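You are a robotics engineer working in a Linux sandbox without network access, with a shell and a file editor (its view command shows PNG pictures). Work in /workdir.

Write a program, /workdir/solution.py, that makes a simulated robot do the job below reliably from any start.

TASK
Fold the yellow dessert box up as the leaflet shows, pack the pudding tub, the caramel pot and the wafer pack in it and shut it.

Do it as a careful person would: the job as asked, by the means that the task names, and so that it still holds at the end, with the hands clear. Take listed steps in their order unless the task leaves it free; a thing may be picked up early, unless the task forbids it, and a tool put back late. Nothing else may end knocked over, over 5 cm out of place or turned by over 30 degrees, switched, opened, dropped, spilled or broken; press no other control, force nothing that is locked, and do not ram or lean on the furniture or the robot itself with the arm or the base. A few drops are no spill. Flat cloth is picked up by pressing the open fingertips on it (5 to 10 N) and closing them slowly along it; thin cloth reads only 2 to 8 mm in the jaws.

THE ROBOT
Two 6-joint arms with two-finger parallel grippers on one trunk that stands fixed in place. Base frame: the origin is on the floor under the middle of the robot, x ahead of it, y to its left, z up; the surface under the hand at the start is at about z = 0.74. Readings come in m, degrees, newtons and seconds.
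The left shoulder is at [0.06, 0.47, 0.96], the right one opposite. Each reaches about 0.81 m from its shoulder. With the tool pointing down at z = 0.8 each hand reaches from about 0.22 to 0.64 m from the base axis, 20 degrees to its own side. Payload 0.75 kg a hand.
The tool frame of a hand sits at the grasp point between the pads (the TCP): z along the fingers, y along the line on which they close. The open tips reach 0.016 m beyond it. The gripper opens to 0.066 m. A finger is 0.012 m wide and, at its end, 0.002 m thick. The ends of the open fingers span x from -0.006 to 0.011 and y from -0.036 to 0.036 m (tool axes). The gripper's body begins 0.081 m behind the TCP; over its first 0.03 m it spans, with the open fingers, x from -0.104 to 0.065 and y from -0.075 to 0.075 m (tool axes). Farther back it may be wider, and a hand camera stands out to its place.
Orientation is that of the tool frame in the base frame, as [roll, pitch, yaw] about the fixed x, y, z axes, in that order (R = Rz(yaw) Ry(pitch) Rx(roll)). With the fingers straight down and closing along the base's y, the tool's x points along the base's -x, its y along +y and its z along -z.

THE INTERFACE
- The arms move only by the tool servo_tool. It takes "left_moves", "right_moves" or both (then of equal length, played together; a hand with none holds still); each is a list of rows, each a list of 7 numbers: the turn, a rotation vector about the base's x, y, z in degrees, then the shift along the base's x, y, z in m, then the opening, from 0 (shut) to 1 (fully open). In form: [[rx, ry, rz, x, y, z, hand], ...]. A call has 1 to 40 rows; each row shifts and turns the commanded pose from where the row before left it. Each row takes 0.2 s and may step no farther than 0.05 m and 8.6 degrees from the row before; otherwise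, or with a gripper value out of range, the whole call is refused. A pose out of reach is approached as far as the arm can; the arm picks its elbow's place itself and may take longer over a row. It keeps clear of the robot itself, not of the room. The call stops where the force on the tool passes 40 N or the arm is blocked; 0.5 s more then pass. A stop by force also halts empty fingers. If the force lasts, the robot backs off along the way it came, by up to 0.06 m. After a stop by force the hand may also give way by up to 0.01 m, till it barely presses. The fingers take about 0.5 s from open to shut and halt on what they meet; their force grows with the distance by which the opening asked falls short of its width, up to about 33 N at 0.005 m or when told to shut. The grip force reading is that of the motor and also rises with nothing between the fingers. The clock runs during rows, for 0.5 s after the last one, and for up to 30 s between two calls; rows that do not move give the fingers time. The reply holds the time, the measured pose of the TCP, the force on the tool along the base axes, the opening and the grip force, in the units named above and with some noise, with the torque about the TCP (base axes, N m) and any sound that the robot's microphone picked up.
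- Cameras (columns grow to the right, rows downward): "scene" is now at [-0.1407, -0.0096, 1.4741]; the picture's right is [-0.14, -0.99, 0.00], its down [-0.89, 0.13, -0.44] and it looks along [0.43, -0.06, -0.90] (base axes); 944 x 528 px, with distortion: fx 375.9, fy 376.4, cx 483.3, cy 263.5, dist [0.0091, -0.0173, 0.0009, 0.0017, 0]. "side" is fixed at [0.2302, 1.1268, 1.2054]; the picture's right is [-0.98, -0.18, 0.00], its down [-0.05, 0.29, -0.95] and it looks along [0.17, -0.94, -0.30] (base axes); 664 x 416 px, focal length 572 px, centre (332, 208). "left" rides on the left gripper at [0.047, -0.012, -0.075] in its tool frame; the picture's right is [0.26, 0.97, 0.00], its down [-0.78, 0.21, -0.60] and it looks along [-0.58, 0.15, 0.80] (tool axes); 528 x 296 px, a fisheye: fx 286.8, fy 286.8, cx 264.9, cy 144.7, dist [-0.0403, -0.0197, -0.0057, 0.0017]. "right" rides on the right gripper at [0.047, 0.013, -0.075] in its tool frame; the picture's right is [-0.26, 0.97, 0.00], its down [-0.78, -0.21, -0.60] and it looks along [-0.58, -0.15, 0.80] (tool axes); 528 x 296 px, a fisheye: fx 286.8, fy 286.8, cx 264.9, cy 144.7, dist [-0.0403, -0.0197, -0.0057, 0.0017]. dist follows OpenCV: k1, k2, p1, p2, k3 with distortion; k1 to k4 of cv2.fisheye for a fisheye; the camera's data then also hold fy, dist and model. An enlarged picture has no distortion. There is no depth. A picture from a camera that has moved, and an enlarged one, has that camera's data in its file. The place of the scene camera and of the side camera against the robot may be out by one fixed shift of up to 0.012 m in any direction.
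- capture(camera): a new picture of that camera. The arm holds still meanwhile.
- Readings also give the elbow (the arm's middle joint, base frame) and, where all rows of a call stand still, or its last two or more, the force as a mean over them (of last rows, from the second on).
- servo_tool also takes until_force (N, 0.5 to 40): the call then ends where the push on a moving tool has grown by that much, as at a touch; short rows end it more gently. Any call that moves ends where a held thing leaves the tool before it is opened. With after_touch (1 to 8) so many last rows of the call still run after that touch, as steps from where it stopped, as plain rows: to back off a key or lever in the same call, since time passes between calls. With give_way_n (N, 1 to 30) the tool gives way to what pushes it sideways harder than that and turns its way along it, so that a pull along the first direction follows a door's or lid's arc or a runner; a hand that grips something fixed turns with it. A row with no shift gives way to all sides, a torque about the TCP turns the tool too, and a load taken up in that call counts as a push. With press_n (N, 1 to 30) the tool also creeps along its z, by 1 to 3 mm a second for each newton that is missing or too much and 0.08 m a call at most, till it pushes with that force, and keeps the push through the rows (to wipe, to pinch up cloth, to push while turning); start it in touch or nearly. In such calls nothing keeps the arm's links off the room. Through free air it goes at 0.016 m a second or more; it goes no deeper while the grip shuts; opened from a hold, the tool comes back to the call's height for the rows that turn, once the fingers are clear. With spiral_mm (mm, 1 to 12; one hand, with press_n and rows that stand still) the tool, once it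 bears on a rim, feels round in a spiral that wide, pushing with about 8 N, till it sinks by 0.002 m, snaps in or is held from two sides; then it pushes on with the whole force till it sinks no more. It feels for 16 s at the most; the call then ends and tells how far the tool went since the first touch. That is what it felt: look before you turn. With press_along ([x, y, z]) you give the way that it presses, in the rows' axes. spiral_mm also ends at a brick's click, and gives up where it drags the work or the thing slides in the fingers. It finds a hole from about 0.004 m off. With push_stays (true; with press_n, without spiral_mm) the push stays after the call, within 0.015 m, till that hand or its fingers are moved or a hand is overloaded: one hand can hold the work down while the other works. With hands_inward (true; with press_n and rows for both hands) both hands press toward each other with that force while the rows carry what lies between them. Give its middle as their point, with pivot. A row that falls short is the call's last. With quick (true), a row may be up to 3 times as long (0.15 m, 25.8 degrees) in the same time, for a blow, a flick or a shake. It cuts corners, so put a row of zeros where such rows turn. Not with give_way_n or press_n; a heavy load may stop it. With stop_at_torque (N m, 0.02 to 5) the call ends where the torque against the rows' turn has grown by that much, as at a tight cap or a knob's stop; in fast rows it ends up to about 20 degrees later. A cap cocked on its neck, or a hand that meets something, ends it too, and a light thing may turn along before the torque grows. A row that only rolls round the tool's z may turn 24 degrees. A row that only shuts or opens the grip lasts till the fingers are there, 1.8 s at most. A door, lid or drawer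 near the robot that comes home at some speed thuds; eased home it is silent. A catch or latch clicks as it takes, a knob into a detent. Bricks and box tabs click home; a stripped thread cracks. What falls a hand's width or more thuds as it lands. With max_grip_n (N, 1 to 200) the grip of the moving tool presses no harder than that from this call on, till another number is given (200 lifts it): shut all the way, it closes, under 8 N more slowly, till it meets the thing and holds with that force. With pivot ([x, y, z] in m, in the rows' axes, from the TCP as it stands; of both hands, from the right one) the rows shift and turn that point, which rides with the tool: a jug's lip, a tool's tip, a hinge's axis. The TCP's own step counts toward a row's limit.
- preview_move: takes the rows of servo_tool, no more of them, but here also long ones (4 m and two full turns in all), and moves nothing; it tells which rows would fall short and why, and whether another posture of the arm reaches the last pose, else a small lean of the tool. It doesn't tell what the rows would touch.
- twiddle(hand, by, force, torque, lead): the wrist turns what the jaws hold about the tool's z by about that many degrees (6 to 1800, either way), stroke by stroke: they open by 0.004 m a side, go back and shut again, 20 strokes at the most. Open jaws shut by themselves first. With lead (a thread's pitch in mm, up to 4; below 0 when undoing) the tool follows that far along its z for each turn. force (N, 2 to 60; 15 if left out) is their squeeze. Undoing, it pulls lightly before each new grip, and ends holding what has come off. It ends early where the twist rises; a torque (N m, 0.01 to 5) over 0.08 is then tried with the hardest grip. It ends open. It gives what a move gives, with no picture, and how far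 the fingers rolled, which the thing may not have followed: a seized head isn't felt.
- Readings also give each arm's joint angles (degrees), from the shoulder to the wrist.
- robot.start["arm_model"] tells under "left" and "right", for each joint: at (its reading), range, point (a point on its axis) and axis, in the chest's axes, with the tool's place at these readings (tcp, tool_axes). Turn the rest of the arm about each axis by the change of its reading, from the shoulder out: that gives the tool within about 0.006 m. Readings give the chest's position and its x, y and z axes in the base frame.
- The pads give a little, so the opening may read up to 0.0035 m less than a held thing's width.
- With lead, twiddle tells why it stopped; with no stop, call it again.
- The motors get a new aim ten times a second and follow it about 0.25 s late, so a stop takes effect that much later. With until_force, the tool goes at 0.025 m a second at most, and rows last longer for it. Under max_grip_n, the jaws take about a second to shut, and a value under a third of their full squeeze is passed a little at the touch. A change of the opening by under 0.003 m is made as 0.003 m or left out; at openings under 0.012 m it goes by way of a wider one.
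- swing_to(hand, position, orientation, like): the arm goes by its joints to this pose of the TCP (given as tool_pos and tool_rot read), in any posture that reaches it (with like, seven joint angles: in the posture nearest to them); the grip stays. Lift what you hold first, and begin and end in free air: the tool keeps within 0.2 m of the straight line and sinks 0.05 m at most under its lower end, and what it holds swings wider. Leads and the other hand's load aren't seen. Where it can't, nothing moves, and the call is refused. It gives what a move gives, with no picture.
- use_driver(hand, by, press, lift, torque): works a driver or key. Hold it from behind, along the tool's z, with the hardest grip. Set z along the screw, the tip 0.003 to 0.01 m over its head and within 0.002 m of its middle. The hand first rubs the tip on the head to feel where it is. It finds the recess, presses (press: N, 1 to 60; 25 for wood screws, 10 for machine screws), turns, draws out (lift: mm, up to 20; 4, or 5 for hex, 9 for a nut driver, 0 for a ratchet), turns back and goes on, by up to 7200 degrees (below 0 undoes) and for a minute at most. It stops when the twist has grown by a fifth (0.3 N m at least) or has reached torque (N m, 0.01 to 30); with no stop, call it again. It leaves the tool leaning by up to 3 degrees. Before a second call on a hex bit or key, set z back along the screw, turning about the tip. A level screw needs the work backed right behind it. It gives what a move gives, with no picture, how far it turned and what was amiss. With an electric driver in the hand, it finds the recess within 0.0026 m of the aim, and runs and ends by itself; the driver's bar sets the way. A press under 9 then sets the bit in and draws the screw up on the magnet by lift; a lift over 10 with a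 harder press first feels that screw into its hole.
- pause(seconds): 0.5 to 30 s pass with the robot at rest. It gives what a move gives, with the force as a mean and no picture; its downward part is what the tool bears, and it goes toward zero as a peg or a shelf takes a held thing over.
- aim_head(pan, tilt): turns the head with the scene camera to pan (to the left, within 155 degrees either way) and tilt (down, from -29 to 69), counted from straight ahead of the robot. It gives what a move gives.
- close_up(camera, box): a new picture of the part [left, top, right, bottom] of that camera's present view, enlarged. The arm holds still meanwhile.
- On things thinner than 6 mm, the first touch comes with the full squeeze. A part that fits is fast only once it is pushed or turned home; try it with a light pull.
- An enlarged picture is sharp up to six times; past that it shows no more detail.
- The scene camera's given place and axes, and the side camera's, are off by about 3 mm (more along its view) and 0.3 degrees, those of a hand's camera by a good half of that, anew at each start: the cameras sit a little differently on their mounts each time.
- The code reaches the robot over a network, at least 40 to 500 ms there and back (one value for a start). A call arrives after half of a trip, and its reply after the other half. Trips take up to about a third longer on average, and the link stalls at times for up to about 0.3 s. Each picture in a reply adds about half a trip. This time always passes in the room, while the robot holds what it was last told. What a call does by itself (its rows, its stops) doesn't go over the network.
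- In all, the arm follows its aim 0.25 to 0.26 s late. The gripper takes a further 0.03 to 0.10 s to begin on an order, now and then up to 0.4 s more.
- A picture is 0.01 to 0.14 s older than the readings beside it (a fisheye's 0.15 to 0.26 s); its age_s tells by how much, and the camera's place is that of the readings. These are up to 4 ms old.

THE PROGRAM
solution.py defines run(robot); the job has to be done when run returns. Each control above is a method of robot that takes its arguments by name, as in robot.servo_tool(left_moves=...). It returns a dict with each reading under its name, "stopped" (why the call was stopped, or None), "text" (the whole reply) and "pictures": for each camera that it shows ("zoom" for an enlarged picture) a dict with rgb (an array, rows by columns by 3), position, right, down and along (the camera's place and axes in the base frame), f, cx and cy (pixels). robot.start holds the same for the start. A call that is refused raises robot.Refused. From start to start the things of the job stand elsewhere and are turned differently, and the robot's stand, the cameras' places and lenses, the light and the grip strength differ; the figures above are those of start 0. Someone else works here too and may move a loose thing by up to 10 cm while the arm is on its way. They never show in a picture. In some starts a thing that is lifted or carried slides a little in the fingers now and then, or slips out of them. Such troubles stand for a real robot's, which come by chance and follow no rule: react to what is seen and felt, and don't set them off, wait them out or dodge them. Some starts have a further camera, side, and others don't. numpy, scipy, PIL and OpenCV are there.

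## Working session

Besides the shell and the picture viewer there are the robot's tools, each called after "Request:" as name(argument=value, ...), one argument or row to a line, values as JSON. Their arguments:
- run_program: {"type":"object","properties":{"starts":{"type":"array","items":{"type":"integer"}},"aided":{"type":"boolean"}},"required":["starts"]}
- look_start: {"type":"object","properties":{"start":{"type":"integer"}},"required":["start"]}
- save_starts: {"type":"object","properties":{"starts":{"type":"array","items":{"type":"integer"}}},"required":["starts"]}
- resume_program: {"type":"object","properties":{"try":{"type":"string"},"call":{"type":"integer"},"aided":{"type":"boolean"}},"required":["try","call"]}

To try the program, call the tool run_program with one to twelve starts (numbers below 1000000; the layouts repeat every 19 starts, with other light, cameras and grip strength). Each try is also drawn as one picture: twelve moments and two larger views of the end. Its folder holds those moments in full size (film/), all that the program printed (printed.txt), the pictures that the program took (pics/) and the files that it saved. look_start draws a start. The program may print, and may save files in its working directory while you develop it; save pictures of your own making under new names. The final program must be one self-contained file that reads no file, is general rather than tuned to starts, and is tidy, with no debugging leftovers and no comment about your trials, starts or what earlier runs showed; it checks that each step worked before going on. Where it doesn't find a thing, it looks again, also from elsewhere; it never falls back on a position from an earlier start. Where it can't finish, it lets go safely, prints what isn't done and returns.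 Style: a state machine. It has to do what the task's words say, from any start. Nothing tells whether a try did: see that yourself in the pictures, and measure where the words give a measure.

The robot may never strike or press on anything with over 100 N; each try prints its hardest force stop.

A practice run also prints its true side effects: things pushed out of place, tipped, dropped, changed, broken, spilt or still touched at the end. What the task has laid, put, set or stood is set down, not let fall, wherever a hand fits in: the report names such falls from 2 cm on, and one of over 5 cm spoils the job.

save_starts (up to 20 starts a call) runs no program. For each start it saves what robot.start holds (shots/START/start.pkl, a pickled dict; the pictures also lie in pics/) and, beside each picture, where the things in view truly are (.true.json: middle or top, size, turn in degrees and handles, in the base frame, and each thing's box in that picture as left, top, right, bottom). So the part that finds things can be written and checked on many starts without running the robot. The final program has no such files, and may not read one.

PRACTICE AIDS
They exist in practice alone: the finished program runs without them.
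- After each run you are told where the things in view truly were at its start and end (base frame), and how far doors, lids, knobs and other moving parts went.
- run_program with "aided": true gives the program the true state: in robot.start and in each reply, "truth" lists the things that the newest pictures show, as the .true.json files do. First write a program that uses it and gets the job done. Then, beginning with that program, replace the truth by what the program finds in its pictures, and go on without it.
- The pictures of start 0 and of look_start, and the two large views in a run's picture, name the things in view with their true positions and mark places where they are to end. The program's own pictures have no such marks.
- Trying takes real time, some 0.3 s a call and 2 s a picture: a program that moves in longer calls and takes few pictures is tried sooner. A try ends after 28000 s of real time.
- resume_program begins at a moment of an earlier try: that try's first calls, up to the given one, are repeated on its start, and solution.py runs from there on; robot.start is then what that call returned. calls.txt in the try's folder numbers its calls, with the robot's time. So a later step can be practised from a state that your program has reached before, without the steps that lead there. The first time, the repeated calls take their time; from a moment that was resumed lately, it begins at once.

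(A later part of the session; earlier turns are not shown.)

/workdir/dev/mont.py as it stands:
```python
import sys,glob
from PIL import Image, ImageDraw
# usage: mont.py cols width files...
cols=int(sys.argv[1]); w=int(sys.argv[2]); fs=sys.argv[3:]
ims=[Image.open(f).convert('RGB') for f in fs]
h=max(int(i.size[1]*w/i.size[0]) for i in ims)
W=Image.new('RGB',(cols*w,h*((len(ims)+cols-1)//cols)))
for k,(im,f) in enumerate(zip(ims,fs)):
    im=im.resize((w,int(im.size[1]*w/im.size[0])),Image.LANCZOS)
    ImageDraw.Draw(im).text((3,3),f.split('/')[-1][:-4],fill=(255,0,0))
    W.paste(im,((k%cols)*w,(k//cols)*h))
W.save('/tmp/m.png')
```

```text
truly, at the end (base frame, m): yellow dessert box middle [0.392, 0.006, 0.757], turned -178.0 degrees; pudding tub middle [0.345, -0.001, 0.775], turned -135.0 degrees; yellow dessert box inside top [0.392, 0.004, 0.759], turned -178.0 degrees; caramel pot middle [0.392, -0.022, 0.775], turned 139.0 degrees; wafer pack middle [0.44, -0.006, 0.775], turned -87.0 degrees; yellow dessert box wall top middle [0.39, 0.069, 0.806], turned to 81.6 degrees (shut 90.0, open 0.0); yellow dessert box right front ear middle [0.328, 0.067, 0.782], turned to 89.6 degrees (shut 90.0, open 0.0); yellow dessert box front wall middle [0.39, 0.072, 0.782], turned to 89.5 degrees (shut 90.0, open 0.0); yellow dessert box right back ear middle [0.33, -0.059, 0.782], turned to 90.7 degrees (shut 90.0, open 0.0); yellow dessert box inner wall middle [0.39, 0.065, 0.783], turned to 97.4 degrees (shut 90.0, open 0.0); yellow dessert box back wall middle [0.394, -0.062, 0.782], turned to 87.6 degrees (shut 90.0, open 0.0); yellow dessert box lid flap middle [0.39, 0.061, 0.781], turned to 85.1 degrees (shut 90.0, open 0.0); yellow dessert box left front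 ear middle [0.453, 0.071, 0.782], turned to 89.6 degrees (shut 90.0, open 0.0)
truly, parts that move: yellow dessert box right side turns from 90 (shut) to 0 (open) degrees: 0 at the start, -0.1 to 146.6 on the way, 89.8 at the end; yellow dessert box right back ear turns from 90 (shut) to 0 (open) degrees: 0 at the start, -27.2 to 170.6 on the way, 90.7 at the end; yellow dessert box right front ear turns from 90 (shut) to 0 (open) degrees: -0 at the start, -27.3 to 141.4 on the way, 89.6 at the end; yellow dessert box back wall turns from 90 (shut) to 0 (open) degrees: -0 at the start, -3.4 to 90.7 on the way, 87.6 at the end; yellow dessert box front wall turns from 90 (shut) to 0 (open) degrees: -0 at the start, -0 to 90.8 on the way, 89.5 at the end; yellow dessert box wall top turns from 90 (shut) to 0 (open) degrees: -0 at the start, -0 to 96.5 on the way, 81.6 at the end; yellow dessert box right lid wing turns from 90 (shut) to 0 (open) degrees: 0 at the start, 0 to 172 on the way, 94 at the end; yellow dessert box inner wall turns from 90 (shut) to 0 (open) degrees: 0 at the start, 0 to 109.6 on the way, 97.4 at the end
The box is folded, packed and shut.

start 251: the program ran to its end; ended at 1172 s after 451 calls; force stops 0; side effects: none; picture: runs/119_start251/film.png
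truly, at the start (base frame, m): yellow dessert box middle [0.437, -0.106, 0.757], turned -179.0 degrees; pudding tub middle [0.381, 0.14, 0.772], turned 100.0 degrees; yellow dessert box inside top [0.437, -0.108, 0.759], turned -179.0 degrees; caramel pot middle [0.467, 0.185, 0.772], turned 122.0 degrees; wafer pack middle [0.543, 0.254, 0.772], turned -172.0 degrees; yellow dessert box right side middle [0.322, -0.107, 0.757], turned to 0.0 degrees (shut 90.0, open 0.0); yellow dessert box right back ear middle [0.323, -0.198, 0.757], turned to 0.0 degrees (shut 90.0, open 0.0); yellow dessert box right front ear middle [0.321, -0.015, 0.757], turned to -0.0 degrees (shut 90.0, open 0.0); yellow dessert box back wall middle [0.438, -0.197, 0.757], turned to -0.0 degrees (shut 90.0, open 0.0); white prep board middle [0.437, -0.108, 0.748], turned -89.0 degrees; yellow dessert box right lid wing middle [0.335, -0.286, 0.757], turned to 0.0 degrees (shut 90.0, open 0.0); yellow dessert box front wall middle [0.436, -0.015, 0.757], turned to -0.0 degrees (shut 90.0, open 0.0); yellow dessert box inner wall middle [0.435, 0.039, 0.757], turned to 0.0 degrees (shut 90.0, open 0.0); yellow dessert box lid middle [0.439, -0.282, 0.757], turned to 0.0 degrees (shut 90.0, open 0.0); yellow dessert box wall top middle [0.436, 0.012, 0.757], turned to -0.0 degrees (shut 90.0, open 0.0); yellow dessert box left side middle [0.553, -0.104, 0.757], turned to 0.0 degrees (shut 90.0, open 0.0)
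truly, at the end (base frame, m): yellow dessert box middle [0.391, 0.006, 0.757], turned -179.0 degrees; pudding tub middle [0.341, 0.0, 0.775], turned 89.0 degrees; yellow dessert box inside top [0.391, 0.005, 0.759], turned -179.0 degrees; caramel pot middle [0.393, -0.024, 0.775], turned 123.0 degrees; wafer pack middle [0.439, -0.005, 0.775], turned -87.0 degrees; yellow dessert box wall top middle [0.391, 0.07, 0.806], turned to 83.3 degrees (shut 90.0, open 0.0); yellow dessert box right front ear middle [0.328, 0.069, 0.782], turned to 89.6 degrees (shut 90.0, open 0.0); white prep board middle [0.437, -0.107, 0.748], turned -89.0 degrees; yellow dessert box front wall middle [0.391, 0.073, 0.782], turned to 89.4 degrees (shut 90.0, open 0.0); yellow dessert box inner wall middle [0.391, 0.066, 0.783], turned to 95.7 degrees (shut 90.0, open 0.0); yellow dessert box lid flap middle [0.391, 0.062, 0.784], turned to 86.3 degrees (shut 90.0, open 0.0); yellow dessert box right back ear middle [0.328, -0.057, 0.782], turned to 90.5 degrees (shut 90.0, open 0.0); yellow dessert box back wall middle [0.392, -0.061, 0.782], turned to 87.5 degrees (shut 90.0, open 0.0); yellow dessert box left front ear middle [0.453, 0.071, 0.782], turned to 89.6 degrees (shut 90.0, open 0.0)
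truly, parts that move: yellow dessert box right side turns from 90 (shut) to 0 (open) degrees: 0 at the start, -0.1 to 148.6 on the way, 89.7 at the end; yellow dessert box right back ear turns from 90 (shut) to 0 (open) degrees: 0 at the start, -32.9 to 172 on the way, 90.5 at the end; yellow dessert box right front ear turns from 90 (shut) to 0 (open) degrees: -0 at the start, -32.9 to 139.9 on the way, 89.6 at the end; yellow dessert box back wall turns from 90 (shut) to 0 (open) degrees: -0 at the start, -3.4 to 90.7 on the way, 87.5 at the end; yellow dessert box right lid wing turns from 90 (shut) to 0 (open) degrees: 0 at the start, 0 to 172 on the way, 93.2 at the end; yellow dessert box front wall turns from 90 (shut) to 0 (open) degrees: -0 at the start, -0 to 91 on the way, 89.4 at the end; yellow dessert box inner wall turns from 90 (shut) to 0 (open) degrees: 0 at the start, 0 to 109.8 on the way, 95.7 at the end; yellow dessert box lid turns from 90 (shut) to 0 (open) degrees: 0 at the start, -0.2 to 93.4 on the way, 93.4 at the end
The box is folded, packed and shut.

start 252: the program ran to its end; ended at 1337 s after 509 calls; force stops 0; side effects: none; picture: runs/119_start252/film.png
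truly, at the start (base frame, m): yellow dessert box middle [0.395, -0.222, 0.757], turned -180.0 degrees; pudding tub middle [0.412, 0.211, 0.765], turned 1.0 degrees; yellow dessert box inside top [0.395, -0.224, 0.759], turned -180.0 degrees; caramel pot middle [0.408, 0.004, 0.772], turned 91.0 degrees; wafer pack middle [0.351, -0.005, 0.772], turned -97.0 degrees; yellow dessert box back wall middle [0.396, -0.313, 0.757], turned to -0.0 degrees (shut 90.0, open 0.0); yellow dessert box lid middle [0.397, -0.399, 0.757], turned to 0.0 degrees (shut 90.0, open 0.0); white prep board middle [0.395, -0.224, 0.748], turned -90.0 degrees; yellow dessert box left back ear middle [0.511, -0.312, 0.757], turned to 0.0 degrees (shut 90.0, open 0.0); yellow dessert box right back ear middle [0.28, -0.314, 0.757], turned to 0.0 degrees (shut 90.0, open 0.0); yellow dessert box left side middle [0.511, -0.221, 0.757], turned to 0.0 degrees (shut 90.0, open 0.0); yellow dessert box right side middle [0.279, -0.223, 0.757], turned to 0.0 degrees (shut 90.0, open 0.0); yellow dessert box left lid wing middle [0.502, -0.401, 0.757], turned to 0.0 degrees (shut 90.0, open 0.0); yellow dessert box right lid wing middle [0.292, -0.402, 0.757], turned to 0.0 degrees (shut 90.0, open 0.0); yellow dessert box front wall middle [0.394, -0.132, 0.757], turned to -0.0 degrees (shut 90.0, open 0.0); yellow dessert box lid flap middle [0.397, -0.48, 0.757], turned to 0.0 degrees (shut 90.0, open 0.0)
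truly, at the end (base frame, m): yellow dessert box middle [0.39, 0.005, 0.757], turned -180.0 degrees; pudding tub middle [0.341, 0.001, 0.775], turned 7.0 degrees; yellow dessert box inside top [0.39, 0.003, 0.759], turned -180.0 degrees; caramel pot middle [0.389, -0.02, 0.775], turned 122.0 degrees; wafer pack middle [0.436, -0.001, 0.775], turned -87.0 degrees; white prep board middle [0.395, -0.224, 0.748], turned -90.0 degrees; yellow dessert box wall top middle [0.389, 0.068, 0.806], turned to 84.6 degrees (shut 90.0, open 0.0); yellow dessert box right front ear middle [0.327, 0.068, 0.782], turned to 89.6 degrees (shut 90.0, open 0.0); yellow dessert box front wall middle [0.389, 0.072, 0.782], turned to 89.4 degrees (shut 90.0, open 0.0); yellow dessert box right back ear middle [0.326, -0.059, 0.782], turned to 90.1 degrees (shut 90.0, open 0.0); yellow dessert box back wall middle [0.39, -0.063, 0.782], turned to 87.6 degrees (shut 90.0, open 0.0); yellow dessert box inner wall middle [0.389, 0.065, 0.783], turned to 94.5 degrees (shut 90.0, open 0.0); yellow dessert box lid flap middle [0.389, 0.06, 0.782], turned to 85.3 degrees (shut 90.0, open 0.0); yellow dessert box left front ear middle [0.452, 0.069, 0.782], turned to 89.6 degrees (shut 90.0, open 0.0); yellow dessert box left back ear middle [0.455, -0.058, 0.782], turned to 90.2 degrees (shut 90.0, open 0.0)
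truly, parts that move: yellow dessert box back wall turns from 90 (shut) to 0 (open) degrees: -0 at the start, -3.4 to 90.7 on the way, 87.6 at the end; yellow dessert box lid turns from 90 (shut) to 0 (open) degrees: 0 at the start, -0.4 to 94.4 on the way, 94.4 at the end; yellow dessert box left back ear turns from 90 (shut) to 0 (open) degrees: 0 at the start, -20.6 to 172 on the way, 90.2 at the end; yellow dessert box right back ear turns from 90 (shut) to 0 (open) degrees: 0 at the start, -23.2 to 168.8 on the way, 90.1 at the end; yellow dessert box left side turns from 90 (shut) to 0 (open) degrees: 0 at the start, 0 to 144.2 on the way, 89.8 at the end; yellow dessert box right side turns from 90 (shut) to 0 (open) degrees: 0 at the start, 0 to 145 on the way, 89.8 at the end; yellow dessert box left lid wing turns from 90 (shut) to 0 (open) degrees: 0 at the start, 0 to 172 on the way, 93.4 at the end; yellow dessert box right lid wing turns from 90 (shut) to 0 (open) degrees: 0 at the start, -0.1 to 172 on the way, 93.4 at the end
The box is folded, packed and shut.

start 253: the program ran to its end; ended at 1252 s after 475 calls; force stops 0; side effects: none; picture: runs/119_start253/film.png
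truly, at the start (base frame, m): yellow dessert box middle [0.497, -0.063, 0.757], turned -180.0 degrees; pudding tub middle [0.426, 0.154, 0.772], turned -130.0 degrees; yellow dessert box inside top [0.497, -0.064, 0.759], turned -180.0 degrees; caramel pot middle [0.588, 0.296, 0.772], turned 57.0 degrees; wafer pack middle [0.445, 0.28, 0.772], turned -143.0 degrees; yellow dessert box right side middle [0.381, -0.063, 0.757], turned to 0.0 degrees (shut 90.0, open 0.0); yellow dessert box right front ear middle [0.381, 0.029, 0.757], turned to -0.0 degrees (shut 90.0, open 0.0); yellow dessert box right back ear middle [0.382, -0.153, 0.757], turned to 0.0 degrees (shut 90.0, open 0.0); yellow dessert box front wall middle [0.496, 0.028, 0.757], turned to -0.0 degrees (shut 90.0, open 0.0); white prep board middle [0.497, -0.064, 0.748], turned -90.0 degrees; yellow dessert box wall top middle [0.496, 0.056, 0.757], turned to -0.0 degrees (shut 90.0, open 0.0); yellow dessert box inner wall middle [0.496, 0.083, 0.757], turned to 0.0 degrees (shut 90.0, open 0.0); yellow dessert box right lid wing middle [0.392, -0.242, 0.757], turned to 0.0 degrees (shut 90.0, open 0.0); yellow dessert box back wall middle [0.497, -0.153, 0.757], turned to -0.0 degrees (shut 90.0, open 0.0); yellow dessert box lid middle [0.497, -0.239, 0.757], turned to 0.0 degrees (shut 90.0, open 0.0); yellow dessert box left side middle [0.612, -0.062, 0.757], turned to 0.0 degrees (shut 90.0, open 0.0)
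truly, at the end (base frame, m): yellow dessert box middle [0.422, 0.032, 0.757], turned -180.0 degrees; pudding tub middle [0.371, 0.03, 0.775], turned -99.0 degrees; yellow dessert box inside top [0.422, 0.03, 0.759], turned -180.0 degrees; caramel pot middle [0.424, 0.002, 0.775], turned 58.0 degrees; wafer pack middle [0.465, 0.025, 0.775], turned -88.0 degrees; yellow dessert box right front ear middle [0.359, 0.095, 0.782], turned to 89.6 degrees (shut 90.0, open 0.0); yellow dessert box wall top middle [0.421, 0.095, 0.806], turned to 80.6 degrees (shut 90.0, open 0.0); yellow dessert box front wall middle [0.421, 0.099, 0.782], turned to 89.5 degrees (shut 90.0, open 0.0); yellow dessert box inner wall middle [0.421, 0.091, 0.783], turned to 98.4 degrees (shut 90.0, open 0.0); yellow dessert box lid flap middle [0.421, 0.087, 0.78], turned to 84.9 degrees (shut 90.0, open 0.0); yellow dessert box left front ear middle [0.484, 0.096, 0.782], turned to 89.6 degrees (shut 90.0, open 0.0); yellow dessert box right side middle [0.33, 0.031, 0.782], turned to 89.8 degrees (shut 90.0, open 0.0)
truly, parts that move: yellow dessert box right side turns from 90 (shut) to 0 (open) degrees: 0 at the start, -0.8 to 146 on the way, 89.8 at the end; yellow dessert box right front ear turns from 90 (shut) to 0 (open) degrees: -0 at the start, -25.7 to 139 on the way, 89.6 at the end; yellow dessert box right back ear turns from 90 (shut) to 0 (open) degrees: 0 at the start, -25.6 to 172 on the way, 94.1 at the end; yellow dessert box front wall turns from 90 (shut) to 0 (open) degrees: -0 at the start, -0 to 90.9 on the way, 89.5 at the end; yellow dessert box wall top turns from 90 (shut) to 0 (open) degrees: -0 at the start, -0 to 96.6 on the way, 80.6 at the end; yellow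 dessert box inner wall turns from 90 (shut) to 0 (open) degrees: 0 at the start, 0 to 110 on the way, 98.4 at the end; yellow dessert box right lid wing turns from 90 (shut) to 0 (open) degrees: 0 at the start, 0 to 172 on the way, 94 at the end; yellow dessert box back wall turns from 90 (shut) to 0 (open) degrees: -0 at the start, -3.4 to 90.7 on the way, 90.7 at the end
The box is folded, packed and shut.

start 254: the program ran to its end; ended at 1221 s after 493 calls; force stops 0; side effects: none; picture: runs/119_start254/film.png
truly, at the start (base frame, m): yellow dessert box middle [0.432, -0.17, 0.757], turned -179.0 degrees; pudding tub middle [0.285, 0.152, 0.772], turned 169.0 degrees; yellow dessert box inside top [0.432, -0.171, 0.759], turned -179.0 degrees; caramel pot middle [0.552, 0.053, 0.772], turned -151.0 degrees; wafer pack middle [0.37, 0.185, 0.772], turned -141.0 degrees; yellow dessert box inner wall middle [0.431, -0.025, 0.757], turned to 0.0 degrees (shut 90.0, open 0.0); yellow dessert box wall top middle [0.431, -0.052, 0.757], turned to -0.0 degrees (shut 90.0, open 0.0); yellow dessert box right front ear middle [0.316, -0.078, 0.757], turned to -0.0 degrees (shut 90.0, open 0.0); yellow dessert box front wall middle [0.431, -0.079, 0.757], turned to -0.0 degrees (shut 90.0, open 0.0); yellow dessert box right side middle [0.316, -0.171, 0.757], turned to 0.0 degrees (shut 90.0, open 0.0); yellow dessert box right back ear middle [0.317, -0.261, 0.757], turned to 0.0 degrees (shut 90.0, open 0.0); yellow dessert box left front ear middle [0.547, -0.076, 0.757], turned to -0.0 degrees (shut 90.0, open 0.0); white prep board middle [0.432, -0.171, 0.748], turned -89.0 degrees; yellow dessert box back wall middle [0.433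, -0.26, 0.757], turned to -0.0 degrees (shut 90.0, open 0.0); yellow dessert box right lid wing middle [0.329, -0.35, 0.757], turned to 0.0 degrees (shut 90.0, open 0.0); yellow dessert box left side middle [0.548, -0.169, 0.757], turned to 0.0 degrees (shut 90.0, open 0.0)
truly, at the end (base frame, m): yellow dessert box middle [0.397, 0.004, 0.757], turned -180.0 degrees; pudding tub middle [0.348, 0.003, 0.775], turned 140.0 degrees; yellow dessert box inside top [0.397, 0.003, 0.759], turned -180.0 degrees; caramel pot middle [0.399, -0.025, 0.775], turned -149.0 degrees; wafer pack middle [0.445, -0.008, 0.775], turned -90.0 degrees; white prep board middle [0.432, -0.171, 0.748], turned -89.0 degrees; yellow dessert box wall top middle [0.396, 0.068, 0.806], turned to 81.7 degrees (shut 90.0, open 0.0); yellow dessert box right front ear middle [0.334, 0.067, 0.782], turned to 89.6 degrees (shut 90.0, open 0.0); yellow dessert box front wall middle [0.396, 0.071, 0.782], turned to 89.5 degrees (shut 90.0, open 0.0); yellow dessert box right back ear middle [0.333, -0.059, 0.782], turned to 90.1 degrees (shut 90.0, open 0.0); yellow dessert box back wall middle [0.397, -0.063, 0.782], turned to 87.6 degrees (shut 90.0, open 0.0); yellow dessert box inner wall middle [0.396, 0.064, 0.783], turned to 97.4 degrees (shut 90.0, open 0.0); yellow dessert box lid flap middle [0.396, 0.06, 0.78], turned to 84.4 degrees (shut 90.0, open 0.0); yellow dessert box left front ear middle [0.459, 0.068, 0.782], turned to 89.6 degrees (shut 90.0, open 0.0); yellow dessert box left back ear middle [0.462, -0.058, 0.782], turned to 90.1 degrees (shut 90.0, open 0.0)
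truly, parts that move: yellow dessert box inner wall turns from 90 (shut) to 0 (open) degrees: 0 at the start, 0 to 109 on the way, 97.4 at the end; yellow dessert box wall top turns from 90 (shut) to 0 (open) degrees: -0 at the start, -0 to 96.3 on the way, 81.7 at the end; yellow dessert box right front ear turns from 90 (shut) to 0 (open) degrees: -0 at the start, -27.2 to 137.5 on the way, 89.6 at the end; yellow dessert box front wall turns from 90 (shut) to 0 (open) degrees: -0 at the start, -0 to 90.9 on the way, 89.5 at the end; yellow dessert box right side turns from 90 (shut) to 0 (open) degrees: 0 at the start, 0 to 146.5 on the way, 89.7 at the end; yellow dessert box right back ear turns from 90 (shut) to 0 (open) degrees: 0 at the start, -27.2 to 172 on the way, 90.1 at the end; yellow dessert box left front ear turns from 90 (shut) to 0 (open) degrees: -0 at the start, -20.6 to 141 on the way, 89.6 at the end; yellow dessert box back wall turns from 90 (shut) to 0 (open) degrees: -0 at the start, -0.9 to 90.7 on the way, 87.6 at the end
The box is folded, packed and shut.

start 255: the program ran to its end; ended at 1308 s after 590 calls; force stops 1, the hardest at 46 N; side effects: none; picture: runs/119_start255/film.png
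truly, at the start (base frame, m): yellow dessert box middle [0.44, -0.095, 0.757], turned -180.0 degrees; pudding tub middle [0.313, 0.216, 0.772], turned -112.0 degrees; yellow dessert box inside top [0.44, -0.097, 0.759], turned -180.0 degrees; caramel pot middle [0.404, 0.122, 0.772], turned 0.0 degrees; wafer pack middle [0.429, 0.258, 0.772], turned -105.0 degrees; yellow dessert box right side middle [0.324, -0.096, 0.757], turned to 0.0 degrees (shut 90.0, open 0.0); yellow dessert box right front ear middle [0.324, -0.003, 0.757], turned to -0.0 degrees (shut 90.0, open 0.0); yellow dessert box front wall middle [0.44, -0.004, 0.757], turned to -0.0 degrees (shut 90.0, open 0.0); white prep board middle [0.44, -0.097, 0.748], turned -90.0 degrees; yellow dessert box right back ear middle [0.325, -0.186, 0.757], turned to 0.0 degrees (shut 90.0, open 0.0); yellow dessert box wall top middle [0.44, 0.023, 0.757], turned to -0.0 degrees (shut 90.0, open 0.0); yellow dessert box inner wall middle [0.439, 0.05, 0.757], turned to 0.0 degrees (shut 90.0, open 0.0); yellow dessert box back wall middle [0.441, -0.186, 0.757], turned to -0.0 degrees (shut 90.0, open 0.0); yellow dessert box right lid wing middle [0.336, -0.275, 0.757], turned to 0.0 degrees (shut 90.0, open 0.0); yellow dessert box left side middle [0.556, -0.095, 0.757], turned to 0.0 degrees (shut 90.0, open 0.0); yellow dessert box left front ear middle [0.555, -0.002, 0.757], turned to -0.0 degrees (shut 90.0, open 0.0)
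truly, at the end (base frame, m): yellow dessert box middle [0.432, 0.093, 0.757], turned -162.0 degrees; pudding tub middle [0.389, 0.051, 0.775], turned -85.0 degrees; yellow dessert box inside top [0.432, 0.091, 0.759], turned -162.0 degrees; caramel pot middle [0.446, 0.049, 0.775], turned 17.0 degrees; wafer pack middle [0.483, 0.097, 0.775], turned -75.0 degrees; yellow dessert box wall top middle [0.412, 0.153, 0.806], turned to 89.3 degrees (shut 90.0, open 0.0); yellow dessert box front wall middle [0.41, 0.156, 0.782], turned to 89.4 degrees (shut 90.0, open 0.0); yellow dessert box inner wall middle [0.413, 0.15, 0.782], turned to 89.8 degrees (shut 90.0, open 0.0); yellow dessert box left front ear middle [0.471, 0.173, 0.782], turned to 89.6 degrees (shut 90.0, open 0.0); yellow dessert box right front ear middle [0.352, 0.133, 0.782], turned to 89.6 degrees (shut 90.0, open 0.0); yellow dessert box left side middle [0.519, 0.122, 0.782], turned to 89.5 degrees (shut 90.0, open 0.0); yellow dessert box right side middle [0.345, 0.064, 0.782], turned to 89.5 degrees (shut 90.0, open 0.0); white prep board middle [0.44, -0.097, 0.748], turned -90.0 degrees; yellow dessert box lid flap middle [0.45, 0.037, 0.932], turned to -1.4 degrees (shut 90.0, open 0.0)
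truly, parts that move: yellow dessert box right side turns from 90 (shut) to 0 (open) degrees: 0 at the start, 0 to 146.4 on the way, 89.5 at the end; yellow dessert box right front ear turns from 90 (shut) to 0 (open) degrees: -0 at the start, -26.9 to 141.3 on the way, 89.6 at the end; yellow dessert box front wall turns from 90 (shut) to 0 (open) degrees: -0 at the start, -0 to 91 on the way, 89.4 at the end; yellow dessert box right back ear turns from 90 (shut) to 0 (open) degrees: 0 at the start, -26.8 to 168.6 on the way, 90.1 at the end; yellow dessert box wall top turns from 90 (shut) to 0 (open) degrees: -0 at the start, -0 to 96.8 on the way, 89.3 at the end; yellow dessert box inner wall turns from 90 (shut) to 0 (open) degrees: 0 at the start, 0 to 108 on the way, 89.8 at the end; yellow dessert box back wall turns from 90 (shut) to 0 (open) degrees: -0 at the start, -3.3 to 90.6 on the way, 88.6 at the end; yellow dessert box right lid wing turns from 90 (shut) to 0 (open) degrees: 0 at the start, -0.5 to 172 on the way, 87.8 at the end
shut_lid: stopped in row 5 (left hand): the force on the tool passed its limit at 46 N 
Not done: shut lid and all that follows (4 tries to shut the lid were not enough).

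start 256: the program ran to its end; ended at 1092 s after 459 calls; force stops 0; side effects: none; picture: runs/119_start256/film.png
truly, at the start (base frame, m): yellow dessert box middle [0.4, -0.078, 0.757], turned 180.0 degrees; pudding tub middle [0.28, 0.188, 0.772], turned 103.0 degrees; yellow dessert box inside top [0.4, -0.08, 0.759], turned 180.0 degrees; caramel pot middle [0.554, 0.21, 0.772], turned -40.0 degrees; wafer pack middle [0.472, 0.264, 0.772], turned -11.0 degrees; yellow dessert box right side middle [0.284, -0.078, 0.757], turned to 0.0 degrees (shut 90.0, open 0.0); white prep board middle [0.4, -0.08, 0.748], turned -90.0 degrees; yellow dessert box right back ear middle [0.285, -0.169, 0.757], turned to 0.0 degrees (shut 90.0, open 0.0); yellow dessert box back wall middle [0.4, -0.169, 0.757], turned to -0.0 degrees (shut 90.0, open 0.0); yellow dessert box right front ear middle [0.284, 0.014, 0.757], turned to -0.0 degrees (shut 90.0, open 0.0); yellow dessert box front wall middle [0.4, 0.012, 0.757], turned to -0.0 degrees (shut 90.0, open 0.0); yellow dessert box wall top middle [0.4, 0.04, 0.757], turned to -0.0 degrees (shut 90.0, open 0.0); yellow dessert box inner wall middle [0.4, 0.067, 0.757], turned to 0.0 degrees (shut 90.0, open 0.0); yellow dessert box left side middle [0.516, -0.078, 0.757], turned to 0.0 degrees (shut 90.0, open 0.0); yellow dessert box right lid wing middle [0.295, -0.257, 0.757], turned to 0.0 degrees (shut 90.0, open 0.0); yellow dessert box lid middle [0.4, -0.255, 0.757], turned to 0.0 degrees (shut 90.0, open 0.0)
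truly, at the end (base frame, m): yellow dessert box middle [0.393, 0.002, 0.757], turned -180.0 degrees; pudding tub middle [0.341, -0.003, 0.775], turned 102.0 degrees; yellow dessert box inside top [0.393, 0.0, 0.759], turned -180.0 degrees; caramel pot middle [0.394, -0.028, 0.775], turned -39.0 degrees; wafer pack middle [0.44, -0.014, 0.775], turned 91.0 degrees; yellow dessert box wall top middle [0.393, 0.065, 0.806], turned to 83.9 degrees (shut 90.0, open 0.0); yellow dessert box right back ear middle [0.329, -0.062, 0.782], turned to 89.7 degrees (shut 90.0, open 0.0); yellow dessert box right front ear middle [0.33, 0.065, 0.782], turned to 89.6 degrees (shut 90.0, open 0.0); yellow dessert box back wall middle [0.393, -0.066, 0.782], turned to 87.5 degrees (shut 90.0, open 0.0); yellow dessert box front wall middle [0.392, 0.069, 0.782], turned to 89.4 degrees (shut 90.0, open 0.0); white prep board middle [0.4, -0.079, 0.748], turned -90.0 degrees; yellow dessert box inner wall middle [0.393, 0.061, 0.783], turned to 95.2 degrees (shut 90.0, open 0.0); yellow dessert box lid flap middle [0.393, 0.057, 0.782], turned to 85.4 degrees (shut 90.0, open 0.0); yellow dessert box left front ear middle [0.455, 0.065, 0.782], turned to 89.6 degrees (shut 90.0, open 0.0); yellow dessert box left back ear middle [0.458, -0.061, 0.782], turned to 89.8 degrees (shut 90.0, open 0.0)
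truly, parts that move: yellow dessert box right side turns from 90 (shut) to 0 (open) degrees: 0 at the start, 0 to 146.6 on the way, 89.8 at the end; yellow dessert box right back ear turns from 90 (shut) to 0 (open) degrees: 0 at the start, -27.6 to 170 on the way, 89.7 at the end; yellow dessert box back wall turns from 90 (shut) to 0 (open) degrees: -0 at the start, -3.4 to 90.7 on the way, 87.5 at the end; yellow dessert box right front ear turns from 90 (shut) to 0 (open) degrees: -0 at the start, -27.6 to 140.3 on the way, 89.6 at the end; yellow dessert box front wall turns from 90 (shut) to 0 (open) degrees: -0 at the start, -0.8 to 91 on the way, 89.4 at the end; yellow dessert box wall top turns from 90 (shut) to 0 (open) degrees: -0 at the start, -0 to 96.6 on the way, 83.9 at the end; yellow dessert box inner wall turns from 90 (shut) to 0 (open) degrees: 0 at the start, 0 to 109.5 on the way, 95.2 at the end; yellow dessert box left side turns from 90 (shut) to 0 (open) degrees: 0 at the start, 0 to 144.6 on the way, 89.8 at the end
The box is folded, packed and shut.
```

```bash
cd /workdir/dev; for s in 247 255; do ls ../runs/119_start$s/pics/*.png | sed 's/.*\///' | tail -14 | tr '\n' ' '; echo; done; python mont.py 5 380 $(ls ../runs/119_start247/pics/*zoom.png | tail -10) $(ls ../runs/119_start255/pics/*zoom.png | tail -10)
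```

```text
510_zoom.png 511_zoom.png 523_zoom.png 560_zoom.png 561_zoom.png 574_zoom.png 611_zoom.png 612_zoom.png 623_zoom.png 624_zoom.png 625_zoom.png 628_zoom.png 629_zoom.png 630_zoom.png 
464_zoom.png 465_zoom.png 475_zoom.png 500_zoom.png 513_zoom.png 548_zoom.png 549_zoom.png 560_zoom.png 596_zoom.png 597_zoom.png 609_zoom.png 644_zoom.png 645_zoom.png 646_zoom.png 
```

View /tmp/m.png

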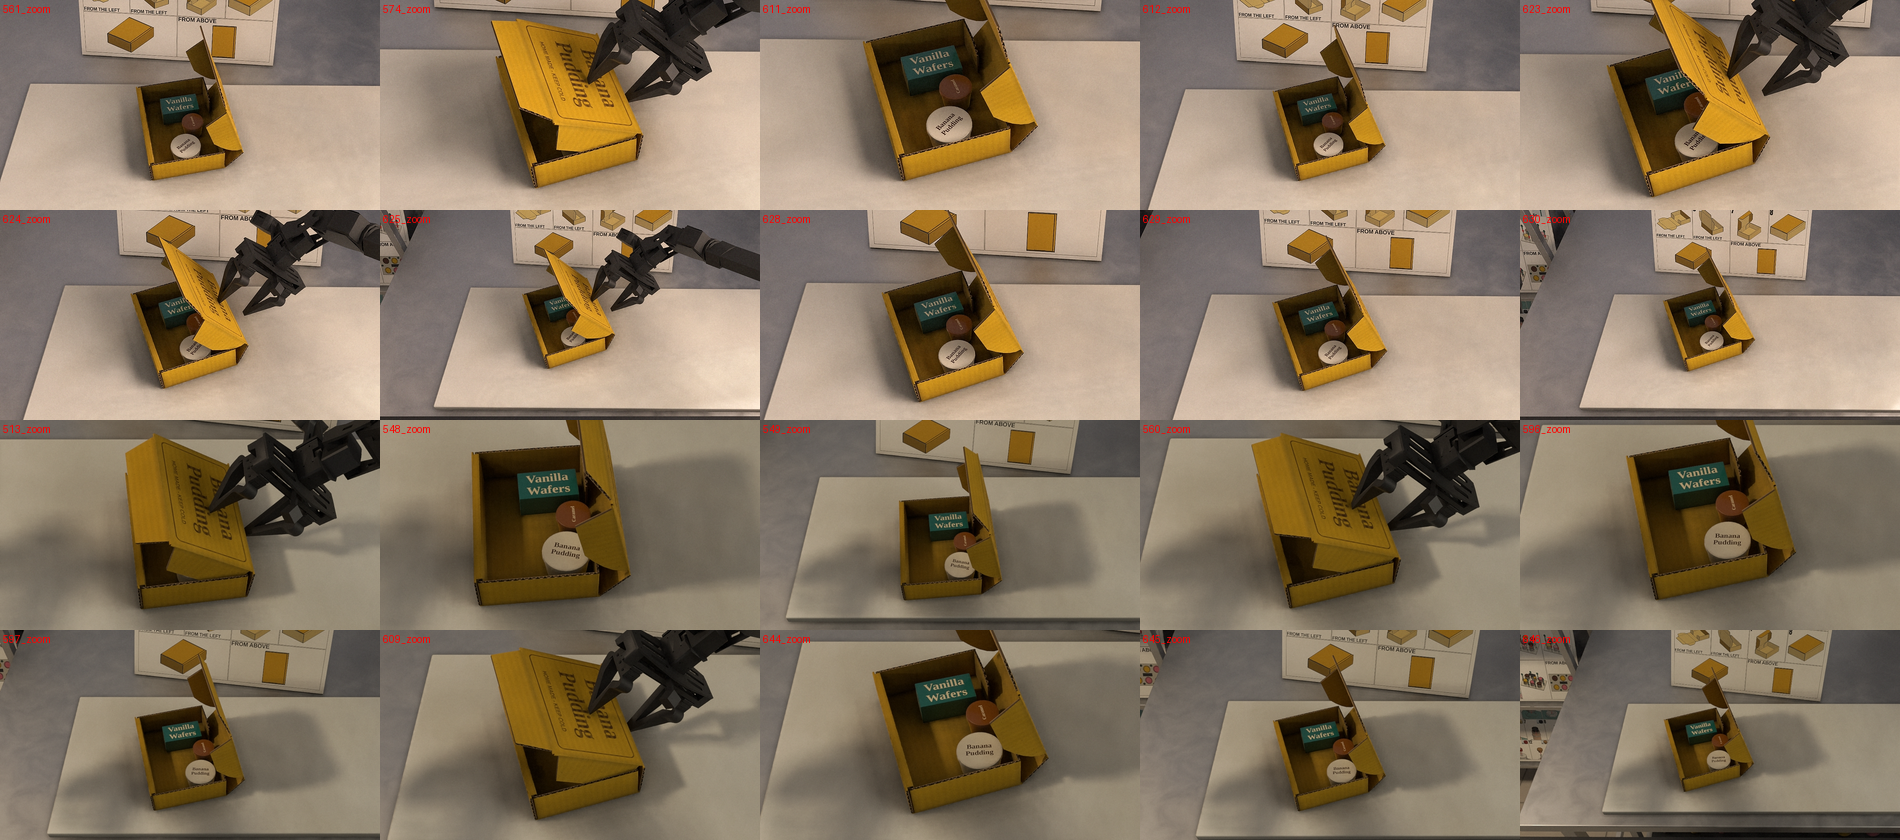

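```bash
cd /workdir/dev; grep -n "^def " act.py; sed -n '/^def press_rim/,/^def /p' act.py; sed -n '/^def fold_flap/,$p' act.py
```

```text
5:def park(rig, *arms):
22:def let_go(rig, *arms):
30:def reaching(arm, place, leant):
38:def hold(rig, arm, u, v, lean, towards=None, closing=None, force=20, gap=0.0, height=3):
49:def drag(rig, goal, v):
108:def prime_side(rig, s, top):
123:def fold_side(rig, s, press):
133:def fold_ear(rig, arm, ear, lean, squeeze):
153:def grip_side(rig, arm, s, lean=23):
162:def raise_front(rig):
176:def roll_front(rig):
219:def seat_pinched_wall(rig):
235:def press_rim(rig, lean, force):
245:def on_front_wall(box, u=-15, height=22, **more):
250:def grip_front_wall(rig):
257:def slide_tray(rig, goal):
265:def raise_back(rig):
280:def wing_jaws(box, s, roll, out, v, gap, flip=1, slant=0, **more):
287:def turn_wing(rig, s):
298:def pinch_wing(rig, s, ahead):
315:def fold_flap(rig, top):
333:def straddle(box, lid, fv=0, fz=0, **more):
342:def raise_lid(rig):
365:def tuck_flap(rig):
392:def press_lid(rig, force):
def press_rim(rig, lean, force):
    """Press on the top of the front wall with both fingertips of the left hand."""
    box, arm = rig.box, rig.left
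    R = leaning(box.along(-1, 0), box.along(0, 1), lean)
    corner = tip() - 0.004 * np.sign(R[2, 0]) * X
    rig.go(arm, at(box.at(0, 62, 70), R, corner, gap=0.06))
    rig.settle(arm, within=0.0015)
    rig.move(arm, at(box.at(0, 62, 51), R, corner, step=0.008), dict(force=-force * Z), wait=2)


def on_front_wall(box, u=-15, height=22, **more):
def fold_flap(rig, top):
    """Take the flap by its faces and bend it beyond square. The tray is free to slide and to rock meanwhile."""
    box, arm, start = rig.box, rig.right, rig.box.bends['flap']
    heel, rock = box.at(0, -66.6), max(box.bends['back'] + box.bends['lid'] - 40, 0)

    def jaws(flap, v, gap, **more):
        shape, T = box.bent({'flap': flap}), turn(box.along(1, 0), np.interp(flap, [60, top], [0, rock]))
        R = T @ frame(shape.along(0, 1, 0, 'flap'), shape.along(0, 0, 1, 'flap'))
        return at(heel + T @ (shape.on('flap', 0, v) - heel), R, gap=gap / 1000, **more)

    rig.go(arm, jaws(start, -300, 60), height=0.2)
    rig.move(arm, jaws(start, -250, 60, step=0.015), dict(gap=0, rows=3), wait=2)
    rig.move(arm, *[jaws(flap, -250, 0, rows=1) for flap in np.linspace(start, top, 28)[1:]], wait=2)
    rig.move(arm, *[jaws(flap, -250, 0, rows=1) for flap in np.linspace(top, 62, 13)[1:]], wait=2)
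    rig.move(arm, dict(gap=0.05, rows=4), jaws(62, -300, 50), step=0.015)
    box.bends['flap'] = 60


def straddle(box, lid, fv=0, fz=0, **more):
    """The waypoint with one fingertip behind the back wall and the other on the lid."""
    shape = box.bent({'back': 90, 'lid': lid})
    heel, crease, up = box.at(0, -68.3, 28), shape.on('lid', 0, -114.7, -1.5), shape.along(0, -1, 0, 'lid')
    k = (crease - heel) @ up
    toe = crease + up * (np.sqrt(k * k + FULL_GAP ** 2 - (crease - heel) @ (crease - heel)) - k)
    return at(heel, frame(np.cross(toe - heel, box.along(1, 0)), toe - heel), tip(-1), gap=FULL_GAP, force=box.along(0, fv, fz), **more)


def raise_lid(rig):
    """Push the lid up and half over, and end astride of its crease."""
    box, arm = rig.box, rig.right

    def finger(back, lid, v, w, lean, push=0, shift=(0, 0, 0), **more):
        shape = box.bent({'back': back, 'lid': lid})
        R, force = leaning(box.along(0, 1), box.along(0, -1), lean), push * shape.along(0, 0, 1, 'lid')
        return at(shape.on('lid', 0, v, w) + box.along(*shift) / 1000, R, tip(1), gap=FULL_GAP, force=force, **more)

    back, lid = box.bends['back'], box.bends['lid']
    more = np.clip(lid - 18, 0, 30)
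    rig.go(arm, finger(back, lid, -238, 0, 35, shift=(0, -55, 70)), height=0.18)
    way = [finger(back, lid, -238, 0, 35, shift=(0, -35, 10)), finger(back, lid, -238, 0, 35, shift=(0, -16, -12))]
    for t in np.linspace(0, 1, 9):
        shape = back + t * (90 - back), lid + t * (28 + more - lid)
        way.append(finger(*shape, -224 + 30 * t * t, -3 - 8 * max(np.cos(np.radians(sum(shape))), 0), 35 - 0.7 * more * t, t))
    rig.move(arm, *way, step=0.012)
    rig.move(arm, finger(90, 28 + more, -165, -3, 34 - 0.5 * more, 1), finger(90, 28 + more, -146, -3, 36, 1), step=0.008, wait=2)
    behind = straddle(box, 36 + 0.7 * more, 1, -0.6)
    rig.move(arm, dict(behind, p=behind['p'] + box.along(0, -0.008, -0.004)), straddle(box, 48 + more / 3, 1.3, -1.4), step=0.005, wait=2)
    box.bends.update(back=90, lid=45 + more / 2)


def tuck_flap(rig):
    """Bend the flap under with both left fingertips, lower it behind the front wall and press the lid on."""
    box, arm, holder = rig.box, rig.left, rig.right
    start, flap = box.bends['lid'], box.bends['flap']

    def fingers(lid, flap, w=-1.5, push=0, **more):
        shape = box.bent({'lid': lid, 'flap': flap})
        place = shape.on('flap', 0, -264, w)
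        force = push * unit(shape.on('lid', 0, -114.7) - place) - 0.15 * push * Z
        return at(place, leaning(box.along(-1, 0), box.along(0, 1), 32), tip() - 0.005 * X, gap=0.05, force=force, **more)

    rig.go(arm, fingers(start, flap, -25))
    rig.settle(arm, within=0.0015)
    rig.move(arm, fingers(start, flap, step=0.008), wait=1)
    for lid, flap, push in (52, flap + 8, 1.5), (56, flap + 22, 2.5), (59, 98, 3), (63, 113, 3.3), (70, 113, 3.3), (75.5, 111, 3.2):
        lid = max(lid, min(start, 60))
        rig.together({arm: [fingers(lid, flap, push=push, rows=4)], holder: [straddle(box, lid - 3, 0.95 * push, rows=4)]}, wait=1)
        rig.settle(arm, holder, within=0.002, tries=2)
    rig.move(holder, straddle(box, 76, 4, -4, rows=3))
    arm.trim, holder.trim = np.zeros(6), np.zeros(6)
    away = dict(p=arm.p + box.along(0, 0.025, 0.004), force=0 * Z, rows=5)
    rig.together({arm: [away], holder: [straddle(box, 78, 0.5, -5, rows=5)]}, wait=1)
    rig.move(holder, straddle(box, 88, 0, -7, rows=5), wait=2)
    rig.move(arm, dict(p=arm.p + 0.03 * Z))
    box.bends.update(lid=90, flap=90)


def press_lid(rig, force):
    """Press the front of the lid home while the right hand leaves, and let go slowly, or it may spring up again."""
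    arm = rig.left
    hold(rig, arm, 0, 42, 25, towards=(0, 1), force=force, gap=0.05, height=49)
    let_go(rig, rig.right)
    park(rig, rig.right)
    rig.move(arm, dict(force=0 * Z, rows=6), dict(rows=4), dict(p=arm.p + 0.012 * Z, rows=18))
    rig.box.bends.update(back=88, lid=93, flap=86)
```

```bash
cd /workdir/dev; for s in 247 255; do ls ../runs/119_start$s/pics/*.png | sed 's/.*\///' | tail -22 | head -12| tr '\n' ' '; echo; done; python mont.py 3 620 $(ls ../runs/119_start247/pics/*zoom.png | tail -18 | head -6) ../runs/119_start255/pics/{464,475,500}_zoom.png
```

```text
420_left.png 433_zoom.png 434_zoom.png 436_left.png 442_left.png 459_zoom.png 460_zoom.png 471_zoom.png 510_zoom.png 511_zoom.png 523_zoom.png 560_zoom.png 
412_zoom.png 413_zoom.png 416_left.png 422_left.png 436_zoom.png 437_zoom.png 439_left.png 445_left.png 464_zoom.png 465_zoom.png 475_zoom.png 500_zoom.png 
```

View /tmp/m.png

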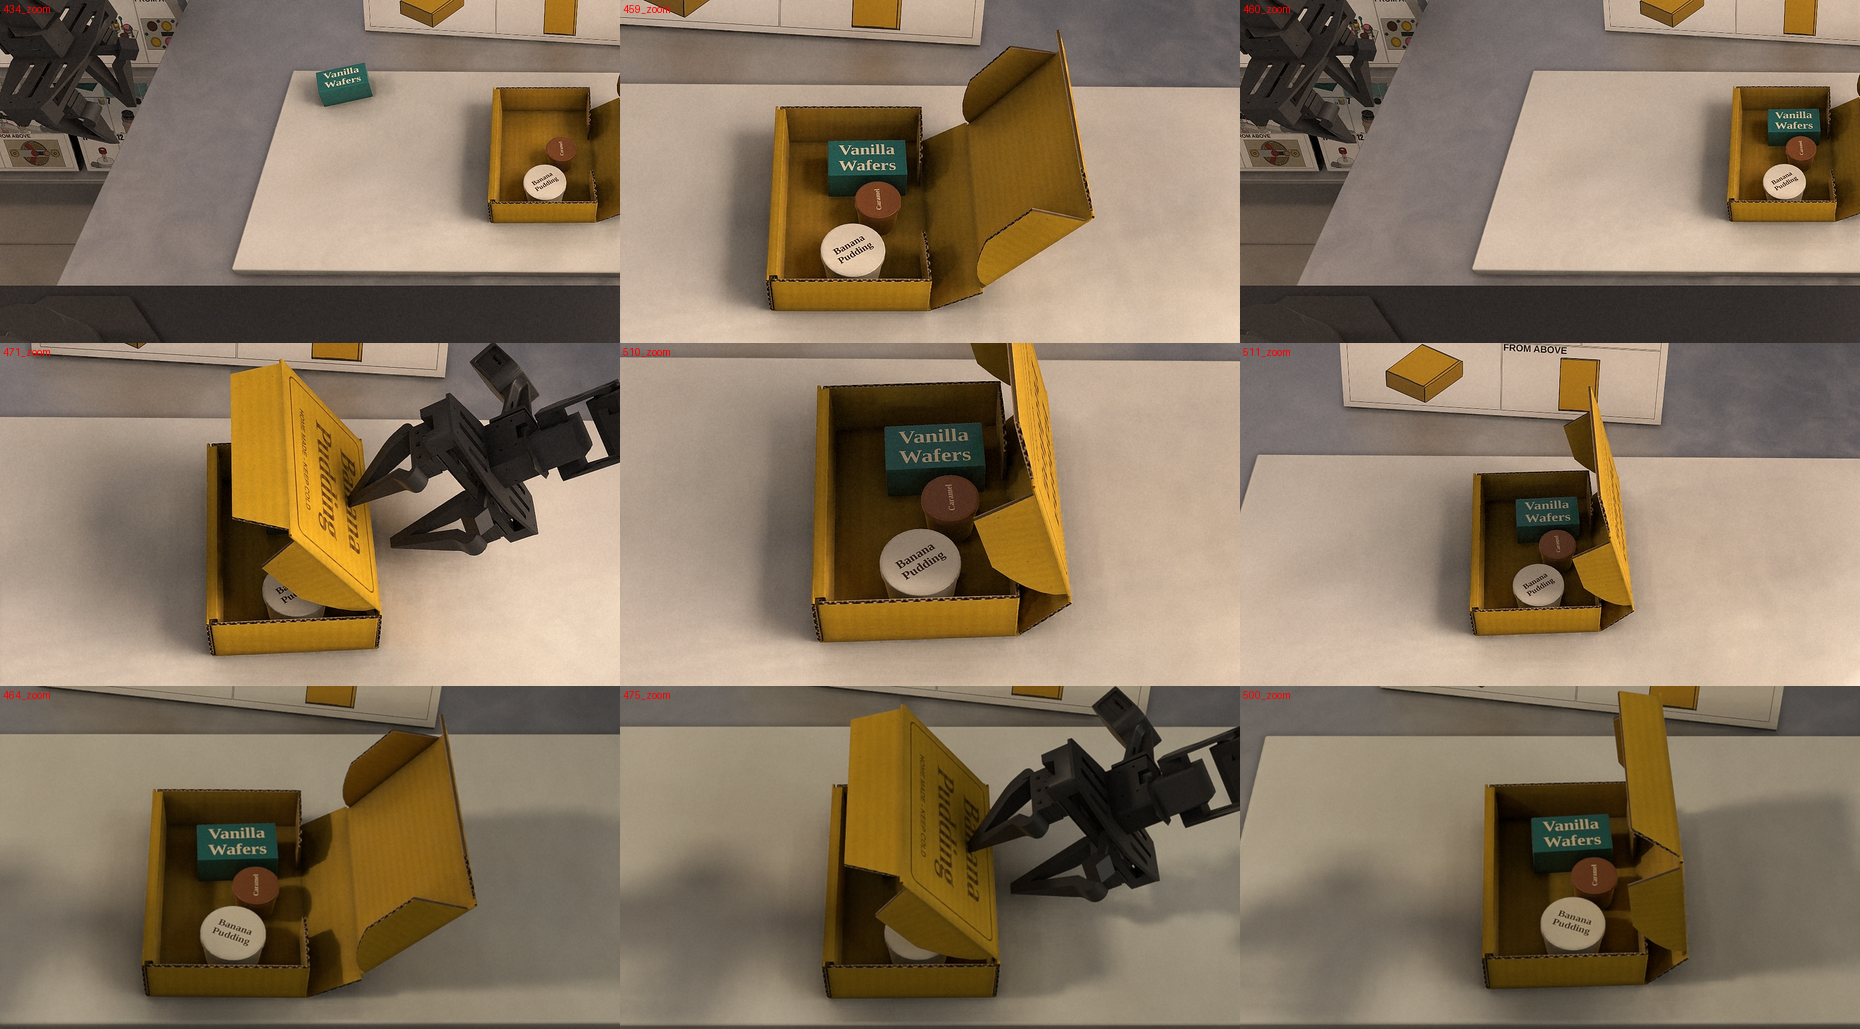

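```bash
cd /workdir/dev; cat peek.py; cat r192.py; for s in 247 255; do echo == $s; awk '{print $1,$2,$4}' ../runs/119_start$s/calls.txt | tail -n +405 | head -75 | sed 's/servo_tool/s/' | tr '\n' ';'; echo; done
```

```text
import re
SH={'right side':'Sn','left side':'Sf','right front ear':'FEn','left front ear':'FEf','front wall':'F','wall top':'T','inner wall':'I'}
def run(robot):
    s=robot.start
    print([l[:200] for l in s['text'].split('\n') if not re.match(r'(left_joint|right_joint|left_elbow|right_elbow|chest|head)',l)][:22])
    for cam,box in ('scene',[350,230,520,380]),('side',[230,120,380,230]):
        r=robot.close_up(camera=cam,box=box)
        T={t['name'].replace('yellow dessert box ',''):t for t in r.get('truth',[])}
        print(cam,T.get('yellow dessert box',{}).get('centre'),T.get('yellow dessert box',{}).get('yaw'),{SH[k]:t.get('now') for k,t in T.items() if k in SH})
    robot.capture(camera='left')
RESUME=[('093_start192',289)]; WATCH=('roll_front_wall','seat_tabs'); STOP='bring_back_near'; CROP['seat_tabs']=CROP['roll_front_wall']
def run(robot):
    j=Dev(robot); j.reading=robot.start; j.state=STATE; j.heard=''; j.box=Box(*BOX,j.box.bends); j.reviewed=False
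    for a in j.left,j.right: j.regain(a); a.restart(j.joints(a)); a.parked=True
    j.work(); LOG('END',j.state,j.n); print(j.state,j.n,dict(j.tries))
== 247
405 966.9 s;406 970.8 s;407 971.1 close_up;408 973.3 close_up;409 976.7 s;410 977.7 s;411 978.8 s;412 981.0 s;413 984.5 s;414 990.8 s;415 993.7 s;416 1001.1 s;417 1002.9 s;418 1005.8 s;419 1005.9 close_up;420 1010.4 s;421 1011.4 s;422 1012.5 s;423 1013.5 s;424 1015.2 s;425 1017.0 s;426 1018.1 s;427 1019.1 s;428 1021.0 s;429 1022.0 s;430 1023.1 s;431 1024.9 s;432 1026.0 s;433 1027.0 s;434 1028.9 s;435 1030.0 s;436 1031.0 s;437 1033.3 s;438 1034.3 s;439 1035.4 s;440 1037.4 s;441 1038.5 s;442 1039.5 s;443 1041.0 s;444 1043.2 s;445 1046.0 s;446 1047.4 s;447 1049.0 s;448 1050.1 s;449 1051.2 s;450 1053.0 s;451 1054.9 s;452 1057.9 s;453 1064.4 s;454 1066.3 s;455 1069.0 s;456 1069.3 close_up;457 1071.0 close_up;458 1075.5 s;459 1076.5 s;460 1077.5 s;461 1078.6 s;462 1080.8 s;463 1083.9 s;464 1090.0 s;465 1095.2 s;466 1099.7 s;467 1101.3 s;468 1104.2 s;469 1104.3 close_up;470 1108.8 s;471 1109.9 s;472 1110.9 s;473 1112.0 s;474 1113.7 s;475 1116.0 s;476 1117.0 s;477 1118.1 s;478 1120.0 s;479 1121.0 s;
== 255
405 947.4 s;406 948.4 s;407 950.6 s;408 953.0 s;409 954.8 s;410 955.8 s;411 958.4 s;412 960.2 s;413 964.0 s;414 964.1 close_up;415 966.8 close_up;416 970.1 s;417 972.3 s;418 975.7 s;419 981.9 s;420 985.0 s;421 992.2 s;422 993.8 s;423 996.6 s;424 996.7 close_up;425 1001.2 s;426 1002.2 s;427 1003.1 s;428 1004.8 s;429 1006.6 s;430 1007.6 s;431 1008.6 s;432 1010.4 s;433 1011.4 s;434 1012.4 s;435 1014.2 s;436 1015.2 s;437 1016.2 s;438 1018.0 s;439 1019.0 s;440 1020.0 s;441 1022.4 s;442 1023.4 s;443 1024.4 s;444 1026.0 s;445 1026.8 swing_to;446 1027.6 swing_to;447 1029.5 s;448 1033.1 s;449 1033.2 close_up;450 1038.0 s;451 1039.0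 s;452 1040.0 s;453 1041.0 s;454 1043.2 s;455 1046.2 s;456 1051.6 s;457 1056.4 s;458 1061.4 s;459 1063.0 s;460 1065.8 s;461 1065.9 close_up;462 1070.5 s;463 1071.5 s;464 1072.5 s;465 1074.1 s;466 1076.1 s;467 1077.1 s;468 1078.1 s;469 1079.9 s;470 1080.9 s;471 1082.0 s;472 1083.8 s;473 1084.8 s;474 1085.8 s;475 1087.6 s;476 1088.6 s;477 1089.6 s;478 1091.6 s;479 1092.6 s;
```

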